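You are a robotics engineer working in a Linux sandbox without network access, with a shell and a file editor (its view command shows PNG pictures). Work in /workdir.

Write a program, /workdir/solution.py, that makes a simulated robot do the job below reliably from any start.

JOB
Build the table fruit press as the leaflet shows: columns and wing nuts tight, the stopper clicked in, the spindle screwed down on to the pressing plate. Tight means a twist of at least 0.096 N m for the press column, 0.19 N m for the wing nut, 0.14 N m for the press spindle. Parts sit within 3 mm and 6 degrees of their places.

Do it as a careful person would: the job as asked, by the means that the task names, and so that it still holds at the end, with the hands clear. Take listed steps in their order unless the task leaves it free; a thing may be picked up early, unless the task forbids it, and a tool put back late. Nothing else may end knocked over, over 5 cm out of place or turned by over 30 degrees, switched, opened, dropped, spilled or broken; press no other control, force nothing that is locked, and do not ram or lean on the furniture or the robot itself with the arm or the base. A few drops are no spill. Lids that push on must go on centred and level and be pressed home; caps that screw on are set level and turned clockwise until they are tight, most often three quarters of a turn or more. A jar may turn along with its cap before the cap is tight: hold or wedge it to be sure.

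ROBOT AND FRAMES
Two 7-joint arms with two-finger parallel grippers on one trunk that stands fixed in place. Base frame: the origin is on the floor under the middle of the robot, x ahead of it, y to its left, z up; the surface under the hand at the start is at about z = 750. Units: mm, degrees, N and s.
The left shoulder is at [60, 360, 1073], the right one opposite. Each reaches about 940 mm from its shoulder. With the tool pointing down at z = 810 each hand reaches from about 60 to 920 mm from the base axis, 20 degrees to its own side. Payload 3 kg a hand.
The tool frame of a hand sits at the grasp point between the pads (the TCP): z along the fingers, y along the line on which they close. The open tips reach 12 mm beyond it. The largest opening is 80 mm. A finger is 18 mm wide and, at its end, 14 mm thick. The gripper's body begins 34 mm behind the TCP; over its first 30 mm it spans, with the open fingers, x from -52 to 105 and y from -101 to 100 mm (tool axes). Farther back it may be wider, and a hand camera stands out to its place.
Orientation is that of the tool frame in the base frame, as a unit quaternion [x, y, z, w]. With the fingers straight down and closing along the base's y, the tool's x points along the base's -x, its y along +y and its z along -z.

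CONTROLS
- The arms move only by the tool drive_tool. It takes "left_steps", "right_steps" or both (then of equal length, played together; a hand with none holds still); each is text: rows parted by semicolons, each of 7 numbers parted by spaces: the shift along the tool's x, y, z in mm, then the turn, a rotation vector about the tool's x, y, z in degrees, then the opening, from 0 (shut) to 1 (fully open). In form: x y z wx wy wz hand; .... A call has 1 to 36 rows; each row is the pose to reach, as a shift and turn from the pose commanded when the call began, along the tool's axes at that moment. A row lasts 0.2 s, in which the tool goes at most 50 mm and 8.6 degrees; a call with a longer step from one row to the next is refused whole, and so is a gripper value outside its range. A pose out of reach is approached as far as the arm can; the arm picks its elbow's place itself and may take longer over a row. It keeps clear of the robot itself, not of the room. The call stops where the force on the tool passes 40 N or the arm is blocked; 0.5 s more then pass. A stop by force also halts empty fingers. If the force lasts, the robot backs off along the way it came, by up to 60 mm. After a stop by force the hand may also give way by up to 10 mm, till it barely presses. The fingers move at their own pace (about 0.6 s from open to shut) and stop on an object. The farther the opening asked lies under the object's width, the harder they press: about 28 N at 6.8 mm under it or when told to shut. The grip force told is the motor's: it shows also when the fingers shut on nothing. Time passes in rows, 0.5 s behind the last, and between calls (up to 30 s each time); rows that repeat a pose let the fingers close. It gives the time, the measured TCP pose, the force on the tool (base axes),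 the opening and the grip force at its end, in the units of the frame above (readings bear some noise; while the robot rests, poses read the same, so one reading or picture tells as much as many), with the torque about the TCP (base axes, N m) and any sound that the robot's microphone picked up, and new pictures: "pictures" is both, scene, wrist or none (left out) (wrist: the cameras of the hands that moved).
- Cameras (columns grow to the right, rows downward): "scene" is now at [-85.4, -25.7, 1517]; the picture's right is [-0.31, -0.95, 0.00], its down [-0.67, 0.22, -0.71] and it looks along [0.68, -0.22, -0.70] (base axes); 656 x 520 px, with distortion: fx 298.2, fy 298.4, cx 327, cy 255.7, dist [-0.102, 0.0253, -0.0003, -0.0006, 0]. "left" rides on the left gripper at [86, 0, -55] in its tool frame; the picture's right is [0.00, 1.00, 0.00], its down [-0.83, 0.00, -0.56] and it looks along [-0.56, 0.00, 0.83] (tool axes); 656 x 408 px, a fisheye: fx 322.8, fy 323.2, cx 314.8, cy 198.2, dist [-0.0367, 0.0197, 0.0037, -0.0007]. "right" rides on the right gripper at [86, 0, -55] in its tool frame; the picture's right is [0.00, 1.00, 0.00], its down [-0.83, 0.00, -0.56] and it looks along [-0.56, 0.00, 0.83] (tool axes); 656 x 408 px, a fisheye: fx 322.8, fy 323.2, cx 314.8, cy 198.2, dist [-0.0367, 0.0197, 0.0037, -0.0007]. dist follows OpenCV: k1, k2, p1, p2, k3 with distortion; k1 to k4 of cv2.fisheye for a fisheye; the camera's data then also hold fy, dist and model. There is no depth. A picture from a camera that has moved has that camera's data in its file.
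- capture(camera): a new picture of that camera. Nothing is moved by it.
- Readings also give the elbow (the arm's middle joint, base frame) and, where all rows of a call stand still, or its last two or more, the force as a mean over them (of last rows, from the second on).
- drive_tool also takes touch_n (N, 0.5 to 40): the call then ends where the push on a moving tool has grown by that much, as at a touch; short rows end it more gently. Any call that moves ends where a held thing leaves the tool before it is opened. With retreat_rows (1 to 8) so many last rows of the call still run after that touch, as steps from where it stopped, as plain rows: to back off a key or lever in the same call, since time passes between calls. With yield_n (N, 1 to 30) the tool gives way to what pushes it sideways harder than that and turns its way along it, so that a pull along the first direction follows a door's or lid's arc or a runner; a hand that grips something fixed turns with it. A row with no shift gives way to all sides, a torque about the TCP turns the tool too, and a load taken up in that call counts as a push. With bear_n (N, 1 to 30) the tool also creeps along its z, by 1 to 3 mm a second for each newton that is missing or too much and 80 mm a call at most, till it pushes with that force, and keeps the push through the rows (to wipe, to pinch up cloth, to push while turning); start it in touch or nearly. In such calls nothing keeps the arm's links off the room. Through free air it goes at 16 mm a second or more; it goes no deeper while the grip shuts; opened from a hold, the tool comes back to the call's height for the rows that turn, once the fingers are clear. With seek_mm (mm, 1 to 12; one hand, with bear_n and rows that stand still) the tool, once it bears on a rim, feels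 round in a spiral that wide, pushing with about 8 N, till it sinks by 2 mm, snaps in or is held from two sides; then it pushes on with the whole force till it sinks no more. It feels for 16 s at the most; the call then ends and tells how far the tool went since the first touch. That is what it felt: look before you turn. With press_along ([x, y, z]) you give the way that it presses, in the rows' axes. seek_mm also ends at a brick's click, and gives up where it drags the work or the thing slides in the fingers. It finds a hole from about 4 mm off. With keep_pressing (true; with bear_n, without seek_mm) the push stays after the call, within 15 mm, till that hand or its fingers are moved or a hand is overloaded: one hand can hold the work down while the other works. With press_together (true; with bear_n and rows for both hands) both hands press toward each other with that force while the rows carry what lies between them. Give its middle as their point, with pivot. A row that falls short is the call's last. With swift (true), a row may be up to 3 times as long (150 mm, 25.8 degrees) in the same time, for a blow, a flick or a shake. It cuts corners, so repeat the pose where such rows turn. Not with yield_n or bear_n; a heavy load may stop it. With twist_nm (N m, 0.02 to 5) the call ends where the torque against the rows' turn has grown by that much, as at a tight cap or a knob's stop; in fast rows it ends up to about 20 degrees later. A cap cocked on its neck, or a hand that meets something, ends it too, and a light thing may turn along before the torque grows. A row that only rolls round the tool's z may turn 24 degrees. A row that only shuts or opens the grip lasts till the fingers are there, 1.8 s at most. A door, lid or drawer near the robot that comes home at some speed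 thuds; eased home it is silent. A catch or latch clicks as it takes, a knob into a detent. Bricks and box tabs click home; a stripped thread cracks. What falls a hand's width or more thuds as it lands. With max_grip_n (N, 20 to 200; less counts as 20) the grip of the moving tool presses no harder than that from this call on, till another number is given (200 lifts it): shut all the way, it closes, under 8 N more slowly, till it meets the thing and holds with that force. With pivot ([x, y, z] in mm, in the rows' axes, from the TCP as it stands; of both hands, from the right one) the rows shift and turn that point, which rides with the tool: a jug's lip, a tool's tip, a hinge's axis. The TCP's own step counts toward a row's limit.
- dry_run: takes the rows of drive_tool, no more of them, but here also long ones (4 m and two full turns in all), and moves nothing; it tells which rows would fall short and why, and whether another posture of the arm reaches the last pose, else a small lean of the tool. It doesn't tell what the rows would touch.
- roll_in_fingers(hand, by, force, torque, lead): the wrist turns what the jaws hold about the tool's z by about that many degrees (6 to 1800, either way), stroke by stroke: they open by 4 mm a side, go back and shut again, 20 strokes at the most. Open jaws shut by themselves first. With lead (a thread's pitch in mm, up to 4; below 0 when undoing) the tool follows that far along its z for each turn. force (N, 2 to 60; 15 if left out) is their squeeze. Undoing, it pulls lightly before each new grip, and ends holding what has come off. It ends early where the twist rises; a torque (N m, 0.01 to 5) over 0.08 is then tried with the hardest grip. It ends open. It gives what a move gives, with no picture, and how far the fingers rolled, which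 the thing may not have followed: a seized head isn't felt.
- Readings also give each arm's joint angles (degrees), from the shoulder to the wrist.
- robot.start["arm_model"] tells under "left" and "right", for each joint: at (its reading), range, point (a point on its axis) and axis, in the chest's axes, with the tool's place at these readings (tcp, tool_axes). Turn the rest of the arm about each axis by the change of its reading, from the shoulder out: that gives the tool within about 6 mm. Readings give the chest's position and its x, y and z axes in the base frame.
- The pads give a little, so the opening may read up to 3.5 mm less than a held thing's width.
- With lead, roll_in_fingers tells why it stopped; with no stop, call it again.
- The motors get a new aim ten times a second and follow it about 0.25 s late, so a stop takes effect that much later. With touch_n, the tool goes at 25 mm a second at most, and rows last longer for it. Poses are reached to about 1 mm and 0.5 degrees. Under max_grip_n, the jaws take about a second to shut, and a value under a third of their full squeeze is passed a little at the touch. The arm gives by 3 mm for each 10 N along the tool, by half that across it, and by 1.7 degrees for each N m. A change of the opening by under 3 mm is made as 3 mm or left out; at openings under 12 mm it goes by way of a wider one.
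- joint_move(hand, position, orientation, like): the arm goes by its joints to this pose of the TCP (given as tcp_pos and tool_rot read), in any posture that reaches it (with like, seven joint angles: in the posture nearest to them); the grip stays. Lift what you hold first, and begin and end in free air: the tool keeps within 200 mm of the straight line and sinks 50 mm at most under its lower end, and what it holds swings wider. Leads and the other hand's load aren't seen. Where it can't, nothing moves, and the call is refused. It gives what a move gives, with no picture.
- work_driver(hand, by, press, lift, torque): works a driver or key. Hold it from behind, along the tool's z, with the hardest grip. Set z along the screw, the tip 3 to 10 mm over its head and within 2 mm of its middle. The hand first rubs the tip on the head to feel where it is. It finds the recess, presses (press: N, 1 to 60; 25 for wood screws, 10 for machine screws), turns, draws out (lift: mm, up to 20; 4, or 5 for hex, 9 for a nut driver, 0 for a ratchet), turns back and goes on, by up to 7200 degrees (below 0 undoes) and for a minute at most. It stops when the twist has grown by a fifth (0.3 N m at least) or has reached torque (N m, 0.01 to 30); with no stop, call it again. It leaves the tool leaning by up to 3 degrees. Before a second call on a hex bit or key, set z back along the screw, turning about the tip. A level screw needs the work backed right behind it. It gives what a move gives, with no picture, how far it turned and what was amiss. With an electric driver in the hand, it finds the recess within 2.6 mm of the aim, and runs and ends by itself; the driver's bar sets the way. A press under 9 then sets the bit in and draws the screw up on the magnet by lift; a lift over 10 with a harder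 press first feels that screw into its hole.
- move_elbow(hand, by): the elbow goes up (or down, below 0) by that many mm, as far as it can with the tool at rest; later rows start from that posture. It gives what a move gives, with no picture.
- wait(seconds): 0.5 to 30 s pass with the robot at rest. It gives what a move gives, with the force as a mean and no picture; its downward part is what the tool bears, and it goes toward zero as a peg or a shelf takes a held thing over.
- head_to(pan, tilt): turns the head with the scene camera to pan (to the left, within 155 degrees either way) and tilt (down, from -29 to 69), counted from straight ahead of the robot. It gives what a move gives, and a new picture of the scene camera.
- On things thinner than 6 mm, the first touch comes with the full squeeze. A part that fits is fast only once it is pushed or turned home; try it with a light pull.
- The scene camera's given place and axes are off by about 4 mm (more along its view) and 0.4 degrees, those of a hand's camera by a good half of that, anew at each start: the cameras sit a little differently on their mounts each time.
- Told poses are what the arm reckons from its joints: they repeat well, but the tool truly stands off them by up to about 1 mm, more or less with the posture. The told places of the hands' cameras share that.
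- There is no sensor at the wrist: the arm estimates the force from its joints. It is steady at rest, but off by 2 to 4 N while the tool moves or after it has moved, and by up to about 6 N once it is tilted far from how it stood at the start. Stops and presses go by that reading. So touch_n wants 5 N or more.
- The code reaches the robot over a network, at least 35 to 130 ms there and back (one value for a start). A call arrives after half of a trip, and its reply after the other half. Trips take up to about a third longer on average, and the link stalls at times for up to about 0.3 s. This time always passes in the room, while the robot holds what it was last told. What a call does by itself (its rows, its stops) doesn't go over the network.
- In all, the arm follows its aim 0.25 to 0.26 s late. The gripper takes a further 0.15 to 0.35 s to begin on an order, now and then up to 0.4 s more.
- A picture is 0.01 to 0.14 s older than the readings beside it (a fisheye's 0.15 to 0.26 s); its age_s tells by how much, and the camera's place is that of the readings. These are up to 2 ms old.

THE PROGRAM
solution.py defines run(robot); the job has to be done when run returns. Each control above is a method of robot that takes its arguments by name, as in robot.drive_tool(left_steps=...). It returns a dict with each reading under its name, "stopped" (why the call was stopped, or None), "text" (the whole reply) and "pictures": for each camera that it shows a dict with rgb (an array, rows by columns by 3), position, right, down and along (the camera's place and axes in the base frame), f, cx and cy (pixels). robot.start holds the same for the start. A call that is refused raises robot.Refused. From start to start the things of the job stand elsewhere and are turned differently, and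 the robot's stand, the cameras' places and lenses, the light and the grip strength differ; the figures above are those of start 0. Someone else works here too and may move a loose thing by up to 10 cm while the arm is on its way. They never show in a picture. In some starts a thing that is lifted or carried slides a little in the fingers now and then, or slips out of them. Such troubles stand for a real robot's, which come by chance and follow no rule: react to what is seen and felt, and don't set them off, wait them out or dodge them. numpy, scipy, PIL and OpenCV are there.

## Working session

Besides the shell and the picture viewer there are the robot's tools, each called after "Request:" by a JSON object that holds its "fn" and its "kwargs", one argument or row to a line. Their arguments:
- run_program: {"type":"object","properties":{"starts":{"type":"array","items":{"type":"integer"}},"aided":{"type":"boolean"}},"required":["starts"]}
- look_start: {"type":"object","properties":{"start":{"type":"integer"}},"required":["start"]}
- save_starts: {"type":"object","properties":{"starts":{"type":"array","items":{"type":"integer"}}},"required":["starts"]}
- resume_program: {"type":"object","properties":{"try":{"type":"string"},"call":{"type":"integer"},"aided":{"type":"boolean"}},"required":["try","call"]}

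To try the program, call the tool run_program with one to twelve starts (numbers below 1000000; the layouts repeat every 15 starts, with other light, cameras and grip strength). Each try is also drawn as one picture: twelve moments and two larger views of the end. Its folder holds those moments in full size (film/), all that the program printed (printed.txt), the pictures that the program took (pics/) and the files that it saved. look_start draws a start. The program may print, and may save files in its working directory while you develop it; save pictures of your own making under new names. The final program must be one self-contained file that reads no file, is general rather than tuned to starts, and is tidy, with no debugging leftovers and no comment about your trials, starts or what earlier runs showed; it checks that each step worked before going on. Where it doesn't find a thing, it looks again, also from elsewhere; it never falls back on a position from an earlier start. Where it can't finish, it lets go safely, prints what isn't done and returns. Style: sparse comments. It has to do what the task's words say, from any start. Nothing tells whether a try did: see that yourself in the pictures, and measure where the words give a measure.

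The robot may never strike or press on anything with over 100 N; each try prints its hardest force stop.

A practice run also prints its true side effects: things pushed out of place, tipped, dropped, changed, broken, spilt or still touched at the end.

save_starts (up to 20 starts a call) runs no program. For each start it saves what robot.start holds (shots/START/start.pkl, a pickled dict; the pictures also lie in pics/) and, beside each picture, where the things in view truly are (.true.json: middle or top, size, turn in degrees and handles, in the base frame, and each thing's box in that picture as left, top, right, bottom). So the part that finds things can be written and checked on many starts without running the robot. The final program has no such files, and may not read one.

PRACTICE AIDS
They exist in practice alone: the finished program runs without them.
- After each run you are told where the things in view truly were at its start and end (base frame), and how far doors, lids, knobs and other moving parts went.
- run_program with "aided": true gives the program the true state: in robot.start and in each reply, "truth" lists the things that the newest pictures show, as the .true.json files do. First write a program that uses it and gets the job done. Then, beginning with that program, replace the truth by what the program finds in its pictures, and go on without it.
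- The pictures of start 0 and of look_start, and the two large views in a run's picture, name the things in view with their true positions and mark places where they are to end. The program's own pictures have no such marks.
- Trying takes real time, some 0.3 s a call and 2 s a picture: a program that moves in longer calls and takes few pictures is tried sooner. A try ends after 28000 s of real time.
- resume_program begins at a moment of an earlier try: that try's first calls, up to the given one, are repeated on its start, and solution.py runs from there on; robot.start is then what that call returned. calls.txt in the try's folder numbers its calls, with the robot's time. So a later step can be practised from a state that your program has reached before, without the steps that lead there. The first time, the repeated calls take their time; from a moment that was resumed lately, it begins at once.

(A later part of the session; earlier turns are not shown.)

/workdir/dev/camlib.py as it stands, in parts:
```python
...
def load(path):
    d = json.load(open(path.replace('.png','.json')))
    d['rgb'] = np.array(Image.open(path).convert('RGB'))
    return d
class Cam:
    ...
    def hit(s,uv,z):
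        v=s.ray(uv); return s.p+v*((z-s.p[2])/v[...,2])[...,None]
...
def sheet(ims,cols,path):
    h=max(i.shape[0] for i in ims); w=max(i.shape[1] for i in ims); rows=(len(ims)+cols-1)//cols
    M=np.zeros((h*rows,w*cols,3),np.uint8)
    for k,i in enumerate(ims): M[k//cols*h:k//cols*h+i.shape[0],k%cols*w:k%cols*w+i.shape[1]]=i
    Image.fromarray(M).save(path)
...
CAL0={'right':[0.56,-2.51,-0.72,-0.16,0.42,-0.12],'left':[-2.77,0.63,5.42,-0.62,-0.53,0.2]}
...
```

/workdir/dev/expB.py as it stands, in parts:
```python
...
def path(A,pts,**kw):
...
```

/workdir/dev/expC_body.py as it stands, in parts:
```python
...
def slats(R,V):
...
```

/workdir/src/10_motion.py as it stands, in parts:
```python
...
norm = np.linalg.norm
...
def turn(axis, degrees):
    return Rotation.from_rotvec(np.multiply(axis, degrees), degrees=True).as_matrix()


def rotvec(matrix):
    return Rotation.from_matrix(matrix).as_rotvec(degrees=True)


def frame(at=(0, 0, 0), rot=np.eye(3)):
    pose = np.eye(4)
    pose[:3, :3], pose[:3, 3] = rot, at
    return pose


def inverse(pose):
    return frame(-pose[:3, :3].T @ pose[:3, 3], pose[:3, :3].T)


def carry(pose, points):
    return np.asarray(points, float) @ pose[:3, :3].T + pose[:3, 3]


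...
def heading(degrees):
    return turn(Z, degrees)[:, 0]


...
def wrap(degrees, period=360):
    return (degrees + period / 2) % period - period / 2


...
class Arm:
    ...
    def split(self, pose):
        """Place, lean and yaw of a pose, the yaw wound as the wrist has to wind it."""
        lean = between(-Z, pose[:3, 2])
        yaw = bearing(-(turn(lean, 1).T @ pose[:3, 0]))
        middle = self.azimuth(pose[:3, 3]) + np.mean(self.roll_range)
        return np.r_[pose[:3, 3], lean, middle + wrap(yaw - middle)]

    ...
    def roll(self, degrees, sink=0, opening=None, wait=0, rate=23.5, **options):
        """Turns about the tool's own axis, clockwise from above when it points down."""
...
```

View /workdir/v.png

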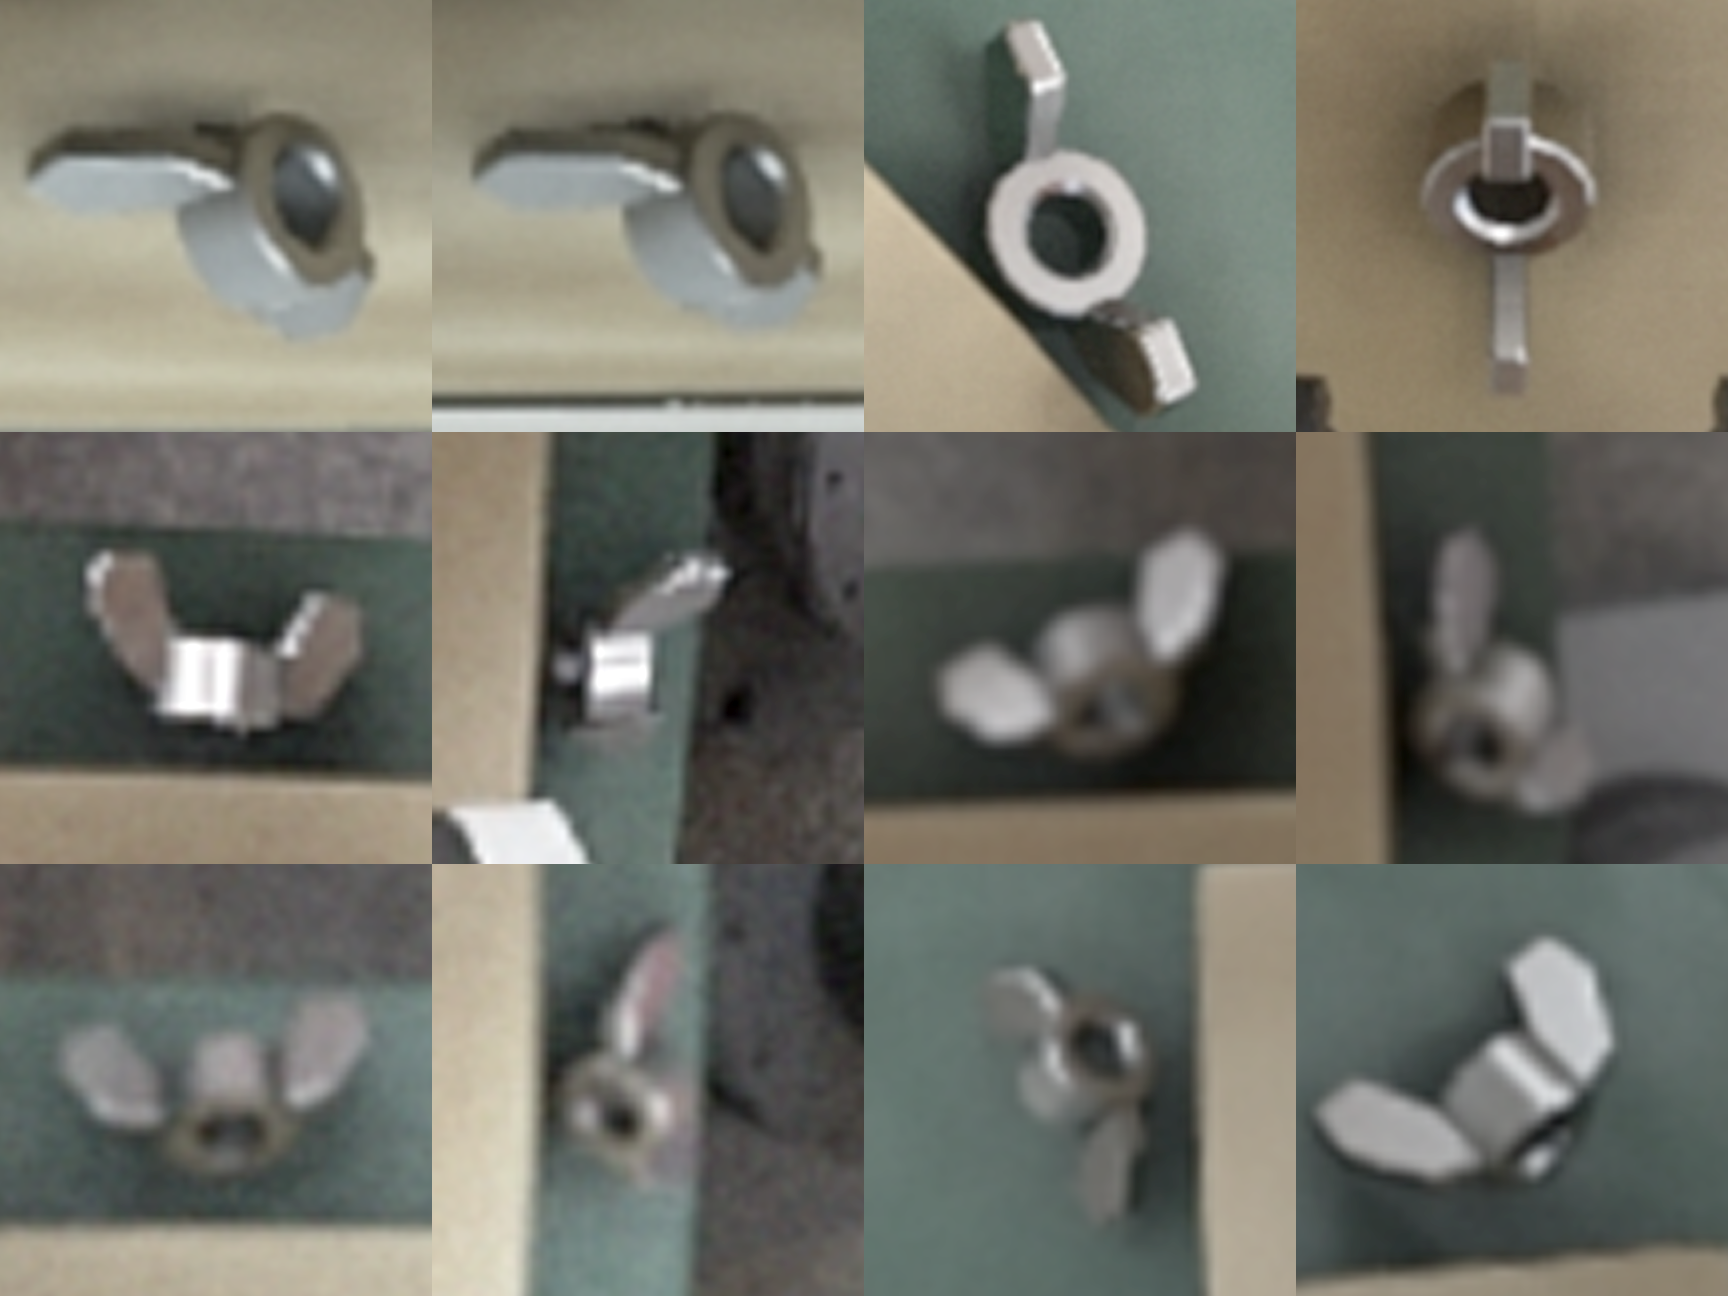

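```bash
cd /workdir/dev
python -c "
import pickle,json,numpy as np,glob
for s in range(15):
    st=pickle.load(open('../shots/%d/start.pkl'%s,'rb'))
    T=json.load(open('../shots/%d/pics/000_scene.true.json'%s)); T=T if isinstance(T,list) else T.get('things',T)
    b=[t for t in T if t['name']=='cross bar'][0]; C=np.array(b['centre'][:2])-[150,0]
    sh={k:np.add(st['arm_model'][k]['point'][0],st['chest position'])[:2] for k in ('left','right')}
    d=lambda k,o:int(np.linalg.norm(C+o-sh[k]))
    h=[t for t in T if 'hoop' in t['name']][0]
    print(s,C,np.round(st['chest position']),'R press',d('right',[0,0]),'L press',d('left',[0,0]),'R slats',[d('right',[x,188+46*k]) for k in range(5) for x in(-78,-22)],'hoop',np.array(h['centre'][:2])-C,h['tilt'],d('left',np.array(h['centre'][:2])-C),d('right',np.array(h['centre'][:2])-C))
"
```

```text
0 [ 630. -210.] [   0.    0. 1073.] R press 589 L press 806 R slats [596, 643, 624, 669, 653, 696, 684, 725, 717, 756] hoop [133. 334.] 0 741 853
1 [630. -60.] [  -0.    0. 1073.] R press 644 L press 708 R slats [693, 733, 726, 765, 760, 798, 796, 832, 832, 867] hoop [186. 323.] 0 762 979
2 [ 630. -110.] [  -0.   -0. 1073.] R press 622 L press 738 R slats [658, 701, 690, 731, 723, 762, 757, 795, 793, 829] hoop [160. 382.] 9 735 965
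3 [ 630. -160.] [  -0.    0. 1073.] R press 604 L press 771 R slats [626, 671, 655, 698, 687, 728, 720, 759, 754, 792] hoop [162. 283.] 0 769 876
4 [ 630. -210.] [  -0.    0. 1073.] R press 589 L press 806 R slats [596, 643, 624, 669, 653, 696, 684, 725, 717, 756] hoop [172. 376.] 9 767 909
5 [ 730. -160.] [   0.    0. 1073.] R press 699 L press 848 R slats [707, 755, 733, 779, 762, 806, 791, 834, 823, 864] hoop [ 97. 393.] 0 777 969
6 [ 630. -110.] [  -0.    0. 1073.] R press 622 L press 738 R slats [658, 701, 690, 731, 723, 762, 757, 794, 792, 828] hoop [152. 394.] 9 726 967
7 [630. -60.] [  -0.   -0. 1073.] R press 644 L press 708 R slats [693, 733, 726, 765, 760, 798, 796, 832, 832, 867] hoop [107. 279.] 0 691 890
8 [ 630. -110.] [  -0.    0. 1073.] R press 622 L press 738 R slats [658, 701, 690, 731, 723, 762, 757, 795, 793, 828] hoop [ 97. 269.] 0 696 845
9 [ 630. -160.] [  -0.    0. 1073.] R press 604 L press 771 R slats [626, 671, 656, 699, 687, 728, 720, 759, 754, 792] hoop [ 60. 333.] 0 657 825
10 [630. -60.] [   0.   -0. 1073.] R press 644 L press 707 R slats [693, 733, 726, 765, 760, 798, 796, 832, 832, 867] hoop [126. 370.] 0 697 966
11 [ 630. -110.] [  -0.    0. 1073.] R press 622 L press 738 R slats [658, 701, 690, 731, 723, 762, 757, 795, 793, 829] hoop [195. 347.] 11 774 970
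12 [630. -60.] [  -0.   -0. 1073.] R press 644 L press 708 R slats [693, 733, 726, 765, 760, 798, 796, 832, 832, 867] hoop [122. 305.] 0 701 919
13 [680. -10.] [   0.   -0. 1073.] R press 711 L press 721 R slats [763, 804, 796, 835, 831, 868, 866, 902, 902, 937] hoop [158. 395.] 9 778 1077
14 [ 680. -160.] [   0.    0. 1073.] R press 651 L press 809 R slats [666, 712, 694, 738, 723, 766, 755, 796, 787, 827] hoop [149. 358.] 0 785 950
```

```bash
cd /workdir
cd dev; python -c "
from camlib import *
import glob
for f in sorted(glob.glob('../runs/00[34]_start0/pics/*_right.png')+glob.glob('../runs/00[34]_start0/pics/*_left.png')):
    c=Cam(f); a=c.R[:,2]; h=c.hit([315,198],770); print(f[8:11],f[-13:-4],np.round(c.p).astype(int),np.round(h[:2]).astype(int),end=' | ')
"; cd ..; python -c "
import sys; sys.path.insert(0,'dev')
from camlib import *
import glob
fs=sorted(glob.glob('runs/010_start7/pics/*_left.png'))[3:7]
sheet([load(f)['rgb'] for f in fs],2,'v.png')"
```

```text
003 /000_left [ 494  162 1154] [755 163] | 003 000_right [ 451 -345 1099] [ 675 -344] | 003 002_right [ 814 -214 1022] [1163 -215] | 003 004_right [ 814 -394 1022] [1162 -394] | 003 005_right [ 783 -214  963] [ 992 -213] | 003 007_right [ 779 -374  989] [ 995 -374] | 003 011_right [ 569 -224 1003] [ 599 -224] | 003 012_right [ 503 -224  948] [ 617 -224] | 003 013_right [ 476 -224  924] [ 539 -224] | 003 017_right [ 561 -392  918] [ 607 -306] | 003 021_right [562 -56 919] [ 607 -143] | 003 025_right [ 681 -224  930] [ 747 -224] | 003 029_right [ 441 -379  907] [ 471 -379] | 003 033_right [ 400 -321  886] [ 480 -391] | 003 037_right [ 431 -584  917] [ 462 -584] | 003 039_right [ 393 -514  893] [ 471 -597] | 003 040_right [ 409 -644  880] [ 479 -644] | 003 044_right [ 638 -594  900] [ 666 -594] | 003 046_right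 [ 574 -560  871] [ 676 -599] | 003 047_right [ 617 -679  869] [ 670 -581] | 003 051_right [ 469 -413  971] [ 686 -413] | 003 055_right [ 718 -524  971] [ 758 -395] | 003 /059_left [695 154 988] [742 153] | 003 /061_left [634 154 929] [754 154] | 003 /062_left [641 245 900] [758 134] | 003 /066_left [ 515  100 1030] [570 100] | 003 /067_left [391 100 917] [579 100] | 003 /071_left [525 318 923] [564 141] | 004 /000_left [ 494  162 1154] [755 163] | 004 000_right [ 451 -345 1099] [ 675 -344] | 004 /002_left [ 520   64 1100] [  527 -1700] | 004 /005_left [ 520   64 1100] [  528 -1698] | 004 /008_left [ 520   64 1100] [  528 -1699] | 004 /010_left [ 520   64 1100] [  528 -1699] | 004 /013_left [ 520   64 1100] [  528 -1699] | 004 019_right [ 500 -210  994] [ 652 -210] | 004 021_right [ 575 -211 1017] [ 638 -210] | 004 022_right [ 478 -211  934] [ 669 -210] | 004 023_right [ 573 -307  969] [ 641 -191] | 004 025_right [ 573 -113  969] [ 641 -231] | 004 026_right [ 629 -116 1013] [ 629 -226] | 004 028_right [ 629 -304 1014] [ 629 -196] | 004 /031_left [ 501 -211  993] [ 653 -210] | 004 /033_left [ 524 -209 1002] [ 645 -209] | 004 /034_left [ 479 -210  934] [ 670 -210] | 004 /035_left [ 560 -299  965] [ 645 -188] | 004 /037_left [ 582 -107  968] [ 641 -227] | 004 /038_left [ 622 -111 1002] [ 632 -225] | 004 /040_left [ 614 -111 1002] [ 633 -223] | 
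```

View /workdir/v.png

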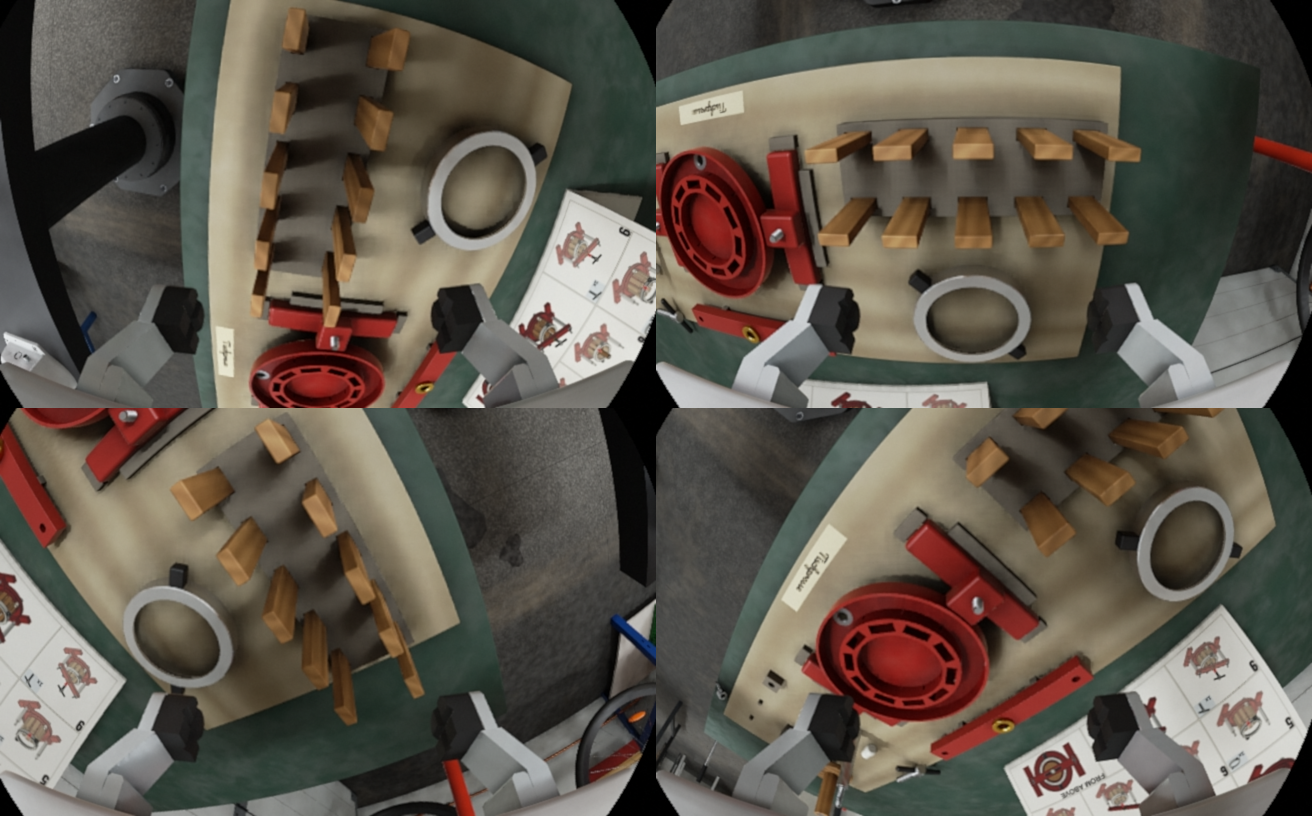

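```bash
cd /workdir; cat > src/20_shapes.py <<'E'


# ---------------------------------------------------------------- shapes

def prism(outline, low, high, pose=np.eye(4), smooth=False, hollow=False, seen=True, hard=True):
    """A convex solid: its face planes and points along its edges.

    An edge point is a row of place, direction, two face normals, sharpness and length.
    """
    ring = np.c_[np.array(outline, float), np.zeros(len(outline))]
    sides = np.roll(ring, -1, 0) - ring
    normals = np.cross(sides, Z) / norm(sides, axis=1)[:, None]
    facing = -normals if hollow else normals
    spacing = 3 if seen else 8
    rows = []

    def edge(start, way, one, two, sharp, bulge=False):
        count = max(1, round(norm(way) / spacing))
        for k in range(count):
            point, along = start + way * (k + 0.5) / count, way / norm(way)
            if bulge:
                point[:2] *= norm(start[:2]) / norm(point[:2])
                along = np.cross(Z, point) / norm(point[:2])
            rows.append([*point, *along, *one, *two, sharp, norm(way) / count])

    for k, corner in enumerate(ring):
        edge(corner + low * Z, sides[k], facing[k], -Z, True, smooth)
        edge(corner + high * Z, sides[k], facing[k], Z, True, smooth)
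        if not hollow:
            edge(corner + low * Z, (high - low) * Z, facing[k - 1], facing[k], not smooth)
    edges = np.array(rows)
    edges[:, :12] = (edges[:, :12].reshape(-1, 3) @ pose[:3, :3].T).reshape(-1, 12)
    edges[:, :3] += pose[:3, 3]
    planes = np.r_[np.c_[normals, -(normals * ring).sum(1)], [[0, 0, -1, low], [0, 0, 1, -high]]]
    planes = planes[np.arange(18) % len(planes)] @ inverse(pose)
    corners = carry(pose, np.r_[ring + low * Z, ring + high * Z][np.arange(32) % (2 * len(ring))])
    return dict(edges=edges, planes=planes, corners=corners, seen=seen, hard=hard and not hollow)


def block(x0, x1, y0, y1, z0, z1, pose=np.eye(4), **how):
    return prism([(x0, y0), (x1, y0), (x1, y1), (x0, y1)], z0, z1, pose, **how)


def rod(radius, low, high, x=0, y=0, rot=np.eye(3), z=0, **how):
    outline = [radius * heading(a)[:2] for a in np.arange(16) * 22.5]
    return prism(outline, low, high, frame((x, y, z), rot), smooth=True, **how)


def tube(inner, outer, low, high):
    """A ring: round edges for the eye, straight pieces for what it hides and blocks."""
    a, b = heading(-15)[:2], heading(15)[:2]
    pieces = [prism([inner * 1.04 * a, outer * a, outer * b, inner * 1.04 * b], low, high,
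                    frame(rot=turn(Z, 30 * k)), seen=False) for k in range(12)]
    return [rod(outer, low, high, hard=False), rod(inner, low, high, hollow=True), *pieces]


class Shape:
    def __init__(self, *solids):
        hard = [solid for solid in solids if solid['hard']]
        self.edges = np.concatenate([solid['edges'] for solid in solids if solid['seen']] or [np.zeros((0, 14))])
        self.planes = np.array([solid['planes'] for solid in hard])
        self.corners = np.array([solid['corners'] for solid in hard])
        self.points = np.concatenate([solid['edges'][:, :3] for solid in hard])
        self.middle = (self.points.min(0) + self.points.max(0)) / 2
        self.radius = norm(self.points - self.middle, axis=1).max()


class Thing:
    def __init__(self, name, shape, pose):
        self.name, self.shape, self.pose = name, shape, pose

    @property
    def middle(self):
        return carry(self.pose, self.shape.middle)


# Sizes are those of the kit. Parts have their origin at the foot, with z up as they are mounted.
SIDEWAYS = turn(X, 90)
POCKETS = [frame(50 * heading(36 * k), turn(Z, 36 * k)) for k in range(10)]
SLOTS = [frame((x, 188 + 46 * k, 4)) for k in range(5) for x in (-78, -22)]
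WING = [(7.5, 1.5), (15, 6), (19, 15), (17, 20), (12, 19), (7.5, 9)]

BASE = Shape(
    *tube(79, 82, 16, 44), *tube(41.5, 58.5, 24, 40), rod(79, 16, 24, seen=False),
    *[block(-4.6, 4.6, -11.6, 11.6, 24, 40, pocket, hollow=True) for pocket in POCKETS],
    *[block(-75, 75, y - 14, y + 14, 0, 18) for y in (-105, 105)],
    *[block(-17, 17, y - 20, y + 20, 18, 36) for y in (-100, 100)],
    *[rod(4, 36, 50, 0, y) for y in (-105, 105)],
    rod(10, 22, 24.5, -70.5), rod(5, 22, 24.5, -70.5, hollow=True))
BOARD = Shape(block(-140, 190, -410, 410, -12, 0))
RACK = Shape(block(-90, -10, 170, 390, 0, 16),
             *[block(-4.8, 4.8, -11.8, 11.8, -4, 12, slot, hollow=True) for slot in SLOTS])
HOLDERS = Shape(
    block(-102, -78, -202, -178, 0, 13), rod(5, 0, 13, -90, -190, hollow=True),
    block(-33, 3, -323.7, -287.7, 0, 27), rod(6.5, 0, 27, -15, -305.7, hollow=True),
    *[rod(3.5, 0, 10, x, y) for x, y in ((-90, -270), (-90, -340), (-15, -190), (50, -190))],
    *[block(135, 165, y - 5, y + 5, 0, 10) for y in (-50, 50)],
    *[block(x - 5, x + 5, y - 15, y + 15, 0, 10) for x in (-81, 81) for y in (-105, 105)],
    *[block(-50, 50, y - 4, y + 4, 0, 10) for y in (-124, 124)])
STOPPER = Shape(rod(5, 0, 7), rod(8, 7, 25), rod(9, 25, 39))
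COLUMN = Shape(rod(8, 0, 97), rod(4, 97, 127))
SLAT = Shape(block(-4.3, 4.3, -11.3, 11.3, 0, 85))
HOOP = Shape(*tube(46.5, 60, 0, 19), block(60, 78, -6.8, 6.8, 0, 19), block(-78, -60, -6.8, 6.8, 0, 19))
PLATE = Shape(rod(40.5, 0, 12), rod(14, 12, 99))
BAR = Shape(block(-15, 15, -120, 120, 0, 18), rod(13, 18, 22), rod(6.5, 0, 22, hollow=True),
            *[rod(4.5, 0, 18, 0, y, hollow=True) for y in (-105, 105)])
NUT = Shape(rod(8, 0, 10), rod(4.2, 0, 10, hollow=True),
            *[prism(WING, -1.5, 1.5, frame(rot=turn(Z, a) @ SIDEWAYS)) for a in (0, 180)])
SPINDLE = Shape(rod(5.6, 0, 62), rod(10, 62, 82), rod(4.5, -45, 45, rot=turn(Y, 90), z=73))

FINGER = Shape(block(-9, 9, 0, 14, -7, 12, seen=False),
               prism([(0, -7), (14, -7), (26, -25), (26, -34), (8, -34)][::-1], -10, 10,
                     frame(rot=np.array([Y, Z, X]).T), seen=False))
PALM = Shape(block(-22, 22, -102, 102, -100, -33, seen=False), block(-54, -22, -20, 20, -86, -43, seen=False),
             rod(48, -250, -103, seen=False))
CAMERA = Shape(block(70, 110, -17, 17, -84, -45, seen=False), block(22, 70, -15, 15, -100, -72, seen=False))
LENS = frame((86, 0, -55), np.array([[0, -0.8265, -0.563], [1, 0, 0], [0, -0.563, 0.8265]]))
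E
cat > src/30_vision.py <<'E'


# ---------------------------------------------------------------- pictures

BINS = 8


def pierced(points, eye, planes):
    """Which lines of sight from the points to the eye pass through one of the solids."""
    if not len(planes) or not len(points):
        return np.zeros(len(points), bool)
    flat = planes.reshape(-1, 4).astype(np.float32)
    near = (points.astype(np.float32) @ flat[:, :3].T + flat[:, 3] + 0.5).reshape(len(points), *planes.shape[:2])
    far = (flat[:, :3] @ eye.astype(np.float32) + flat[:, 3] + 0.5).reshape(planes.shape[:2])
    crossing = near / (near - far + 1e-9)
    enter = np.where(near > 0, np.where(far < 0, crossing, 2), 0).max(2)
    leave = np.where(far > 0, crossing, 1).min(2)
    return (enter < leave).any(1)


class View:
    """A picture from a hand's camera, with the edges in it."""

    def __init__(self, picture, correction=np.eye(4), tool=None, gap=80):
        self.rgb = picture['rgb'].astype(np.float32)
        self.focal = np.array([picture['f'], picture.get('fy', picture['f'])])
        self.centre = np.array([picture['cx'], picture['cy']])
        self.dist = picture['dist']
        self.fisheye = picture.get('model') == 'fisheye'
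        axes = Rotation.from_matrix(np.array([picture[k] for k in ('right', 'down', 'along')]).T).as_matrix()
        self.told = frame(picture['position'], axes)
        self.pose = self.told @ correction
        self.hand = []
        if tool is not None:
            self.hand = [Thing('hand', PALM, tool)] + [
                Thing('hand', FINGER, tool @ frame(rot=turn(Z, a)) @ frame((gap / 2 - 0.5) * Y)) for a in (0, 180)]
        self.gaps, self.maps = None, {}

    @property
    def eye(self):
        return self.pose[:3, 3]

    def pixels(self, local):
        x, y, z = local[..., 0], local[..., 1], local[..., 2]
        k, r = self.dist, np.hypot(x, y) + 1e-9
        if self.fisheye:
            angle = np.minimum(np.arctan2(r, z), 1.5)
            s = angle * angle
            bent = angle * (1 + s * (k[0] + s * (k[1] + s * (k[2] + s * k[3]))))
        else:
            slope = np.minimum(r / np.maximum(z, 1e-6), 2)
            s = slope * slope
            bent = slope * (1 + s * (k[0] + s * (k[1] + s * k[4])))
        return local[..., :2] * (bent / r)[..., None] * self.focal + self.centre

    def project(self, points):
        return self.pixels((points - self.eye) @ self.pose[:3, :3])

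    def inside(self, uv, border=5):
        size = np.array(self.rgb.shape[1::-1])
        return ((uv > border) & (uv < size - 1 - border)).all(-1) & (norm(uv - self.centre, axis=-1) < 345 - border)

    def cell(self, uv):
        return (np.clip(uv[..., 1] + 0.5, 0, self.rgb.shape[0] - 1).astype(int),
                np.clip(uv[..., 0] + 0.5, 0, self.rgb.shape[1] - 1).astype(int))

    def blockers(self, things, at, radius):
        """The planes of the solids that may stand between the camera and a ball."""
        found = [np.zeros((0, 18, 4))]
        for thing in things + self.hand:
            planes = thing.shape.planes @ inverse(thing.pose)
            ends = planes @ np.array([[*at, 1], [*self.eye, 1]]).T
            steps = np.linspace(0, 1, 25)
            distance = (ends[..., :1] * (1 - steps) + ends[..., 1:] * steps).max(1)
            found.append(planes[(distance < radius * (1 - steps) + norm(at - self.eye) / 48).any(1)])
        return np.concatenate(found)

    def outline(self, shape, pose, blockers=None, most=None):
        """The visible edge points of a shape: places, directions and lengths."""
        edges = shape.edges
        eye = carry(inverse(pose), self.eye)
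        sight = eye - edges[:, :3]
        one, two = (sight * edges[:, 6:9]).sum(1) > 0, (sight * edges[:, 9:12]).sum(1) > 0
        edges = edges[(one != two) | (one & (edges[:, 12] > 0))]
        stride = -(-len(edges) // most) if most and len(edges) else 1
        edges = edges[::stride]
        points = carry(pose, edges[:, :3])
        keep = self.inside(self.project(points))
        if blockers is not None:
            keep[keep] = ~pierced(points[keep], self.eye, np.r_[shape.planes @ inverse(pose), blockers])
        return points[keep], edges[keep, 3:6] @ pose[:3, :3].T, edges[keep, 13] * stride

    def across(self, points, directions):
        """Pixels of edge points, the unit normals there, and pixels to the millimetre along the edge."""
        uv = self.project(points)
        along = (self.project(points + 0.1 * directions) - uv) * 10
        scale = norm(along, axis=-1) + 1e-9
        return uv, along[..., ::-1] * [-1, 1] / scale[..., None], scale

    def trace(self, uv, normals, reach):
        """How far along each normal the picture has its edge, and how clear that edge is."""
        steps = np.arange(-reach - 2, reach + 2.1, 0.5)
        profile = 0
        for side in (-1, 0, 1):
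            grid = uv[:, None] + normals[:, None] * steps[:, None] + side * (normals[:, ::-1] * [-1, 1])[:, None]
            profile = profile + cv2.remap(self.rgb, grid.astype(np.float32), None, cv2.INTER_LINEAR) / 3
        slope = norm(gaussian_filter1d(profile, 1.4, axis=1, order=1), axis=2)
        contrast = slope / (profile.mean((1, 2))[:, None] + 40)
        peak = (slope[:, 1:-1] >= slope[:, :-2]) & (slope[:, 1:-1] > slope[:, 2:]) & (abs(steps[1:-1]) <= reach)
        worth = peak * np.sqrt(contrast[:, 1:-1]) * np.exp(-(steps[1:-1] / reach) ** 2)
        rows, best = np.arange(len(uv)), worth.argmax(1) + 1
        a, b, c = slope[rows, best - 1], slope[rows, best], slope[rows, best + 1]
        offset = steps[best] + 0.5 * np.clip((a - c) / (2 * (a - 2 * b + c) - 1e-9), -1, 1)
        return offset, np.clip(contrast[rows, best] / 0.03 - 0.35, 0, 1) * (worth.max(1) > 0)

    def find_edges(self):
        """Edge pixels by direction."""
        soft = cv2.GaussianBlur(self.rgb, (0, 0), 0.8)
        gx, gy = (cv2.Sobel(soft, cv2.CV_32F, *order, scale=0.125) for order in ((1, 0), (0, 1)))
        xx, yy, xy = (gx * gx).sum(2), (gy * gy).sum(2), (gx * gy).sum(2)
        angle = 0.5 * np.arctan2(2 * xy, xx - yy)
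        size = np.sqrt((xx + yy + np.hypot(xx - yy, 2 * xy)) / 2) / (cv2.blur(soft.mean(2), (5, 5)) + 40)
        low = max(0.022, 3.2 * np.percentile(size, 35))
        thin = cv2.Canny((1000 * size * np.cos(angle)).astype(np.int16), (1000 * size * np.sin(angle)).astype(np.int16),
                         1000 * low, 1700 * low, L2gradient=True) > 0
        return [thin & (abs(wrap(np.degrees(angle) - 180 * k / BINS, 180)) < 19) for k in range(BINS)]

    @staticmethod
    def bin(normals):
        return np.round(np.arctan2(normals[..., 1], normals[..., 0]) * BINS / np.pi).astype(int) % BINS

    def cover(self, things, grow=3):
        """The pixels that the things take up."""
        mask = np.zeros(self.rgb.shape[:2], np.uint8)
        for thing in things:
            for corners in carry(thing.pose, thing.shape.corners):
                ahead = (corners - self.eye) @ self.pose[:3, 2] > -5
                if ahead.any():
                    cv2.fillConvexPoly(mask, cv2.convexHull(np.round(self.project(corners[ahead])).astype(np.int32)), 1)
        return cv2.dilate(mask, np.ones((2 * grow + 1,) * 2, np.uint8)) > 0

    def explain(self, things):
        """Keeps the edges that the known things do not account for."""
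        known = np.zeros((BINS, *self.rgb.shape[:2]), np.uint8)
        for thing in things:
            points, directions, _ = self.outline(thing.shape, thing.pose)
            bins = self.bin(self.across(points, directions)[1])
            for step in np.linspace(-1.5, 1.5, 5):
                known[(bins, *self.cell(self.project(points + step * directions)))] = 1
        known = known | np.roll(known, 1, 0) | np.roll(known, -1, 0)
        hand = self.cover(self.hand)
        self.strange = np.array([edges & ~hand & (cv2.dilate(mask, np.ones((7, 7), np.uint8)) == 0)
                                 for edges, mask in zip(self.find_edges(), known)])
        self.gaps = np.array([cv2.distanceTransform((~edges).astype(np.uint8), cv2.DIST_L2, 3) for edges in self.strange])
        self.maps = {}

    def support(self, blur):
        """By direction, how much nearer each pixel is to an unexplained edge than chance has it."""
        blur = max(1.0, round(blur * 2) / 2)
        if blur not in self.maps:
            near = np.exp(-0.5 * (self.gaps / np.float32(blur)) ** 2)
            self.maps[blur] = near - cv2.GaussianBlur(near.mean(0), (0, 0), 3 + blur)
        return self.maps[blur]


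def nudge(change):
    return frame(change[:3], turn(change[3:], 1))


def fit(shape, pose, views, things, spread, pivot=None, reaches=(6, 4, 3, 2, 2), lens_spread=None, most=300):
    """Moves a shape till its edges lie on those in the pictures.

    `spread` is how far it may be off, in mm and degrees about the axes of `pivot`. With `lens_spread`
    the views' common mounting error is found along with it.
    """
    pivot = frame(carry(pose, shape.middle)) if pivot is None else pivot
    prior = 1 / np.maximum(np.r_[spread, np.zeros(6) if lens_spread is None else lens_spread], 1e-4) ** 2
    blockers = [view.blockers(things, carry(pose, shape.middle), shape.radius + 5) for view in views]
    change = np.zeros(12)
    if lens_spread is not None:
        lens = inverse(views[0].told) @ views[0].pose
        change[6:] = [*lens[:3, 3], *rotvec(lens[:3, :3])]
    found = pose
    for reach in reaches:
        slopes, offsets, weights = [np.zeros((0, 12))], [[]], [[]]
        for view, planes in zip(views, blockers):
            points, directions, lengths = view.outline(shape, found, planes, most)
            if not len(points):
                continue
            uv, normals, scale = view.across(points, directions)
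            offset, clear = view.trace(uv, normals, reach)
            pull = np.stack([((view.project(points + 0.1 * axis) - uv) * normals).sum(1) * 10 for axis in np.eye(3)], 1)
            parts = []
            for sign, about in ((1, pivot @ frame(change[:3])), (-1, view.pose)):
                parts += [sign * pull @ about[:3, :3],
                          sign * np.radians(np.cross(points - about[:3, 3], pull)) @ about[:3, :3]]
            slopes.append(np.hstack(parts))
            offsets.append(offset)
            weights.append(clear * np.minimum(lengths * scale / 5, 1))
        slopes, offsets, weights = map(np.concatenate, (slopes, offsets, weights))
        step = np.zeros(12)
        for _ in range(5):
            trust = weights / (1 + ((offsets - slopes @ step) / (0.3 * reach)) ** 2) ** 2
            step = np.linalg.solve(slopes.T * trust @ slopes + np.diag(prior), slopes.T * trust @ offsets - prior * change)
        change += step
        found = pivot @ nudge(change[:6]) @ inverse(pivot) @ pose
        if lens_spread is not None:
            for view in views:
                view.pose = view.told @ nudge(change[6:])
    return found


def agreement(shape, pose, views, things):
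    """The share of a shape's visible edges that the pictures confirm, and the share in view."""
    good = shown = 0
    for view in views:
        blockers = view.blockers(things, carry(pose, shape.middle), shape.radius)
        points, directions, lengths = view.outline(shape, pose, blockers, 300)
        if len(points):
            uv, normals, scale = view.across(points, directions)
            good += view.support(1.2)[(view.bin(normals), *view.cell(uv))] @ (lengths * scale)
            shown += lengths @ scale
    return good / (shown + 40), shown
E
cat > build.sh <<'E'
#!/bin/sh
cd /workdir; cat src/[0-9]*.py > dev/sol.py
E
chmod +x build.sh; ./build.sh
cat > dev/dl.py <<'E'
import sys; sys.path.insert(0,'/workdir/dev')
from sol import *
import camlib, glob, json, time
from camlib import sheet
np.set_printoptions(suppress=True,precision=2,linewidth=200)
def V(f,corr=None,gap=80):
    if not f.startswith('/'): 
        r,n=f.split(':'); f=glob.glob('/workdir/runs/%s/pics/%s_*.png'%(r,n))[0]
    d=camlib.load(f)
    if corr is None: corr=nudge(np.array(camlib.CAL0['left' if 'left' in f else 'right']))
    v=View(d); v=View(d,corr,v.told@inverse(LENS),gap); v.f=f; return v
def draw(v,things,at=None,r=60,size=400,occl=True,gamma=.8,others=[]):
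    if at is None: s=size/408; o=np.zeros(2); W,H=int(656*s),size
    else:
        rp=r*323/norm(at-v.eye); s=size/2/rp; o=v.project(np.array(at,float))-rp; W=H=size
    im=cv2.warpAffine(v.rgb,np.float32([[s,0,-o[0]*s],[0,s,-o[1]*s]]),(W,H),flags=cv2.INTER_CUBIC)
    im=np.ascontiguousarray((255*np.clip(im/255,0,1)**gamma).astype(np.uint8))
    for t in things:
        b=v.blockers([x for x in things+others if x is not t],t.middle,t.shape.radius) if occl else None
        P,T,L=v.outline(t.shape,t.pose,b)
        for p,q in zip(v.project(P-T*.35),v.project(P+T*.35)):
            cv2.line(im,tuple(((p-o)*s*16).astype(int)),tuple(((q-o)*s*16).astype(int)),(0,255,255),1,cv2.LINE_AA,4)
    return im
C0=frame((630,-210,762))
E
cd dev; python -c "
from dl import *
th=[Thing('b',s,C0) for s in (BASE,BOARD,RACK,HOLDERS)]+[Thing('s',SLAT,C0@s) for s in SLOTS]+[Thing('bar',BAR,C0@frame((150,0,10)))]+[Thing('c',COLUMN,C0@frame((x,-190,0))) for x in (-15,50)]
sheet([draw(V(f),th,size=560) for f in ('003_start0:017','003_start0:021','004_start0:022','003_start0:067')],2,'../v.png')"
```

```text
(no output)
```

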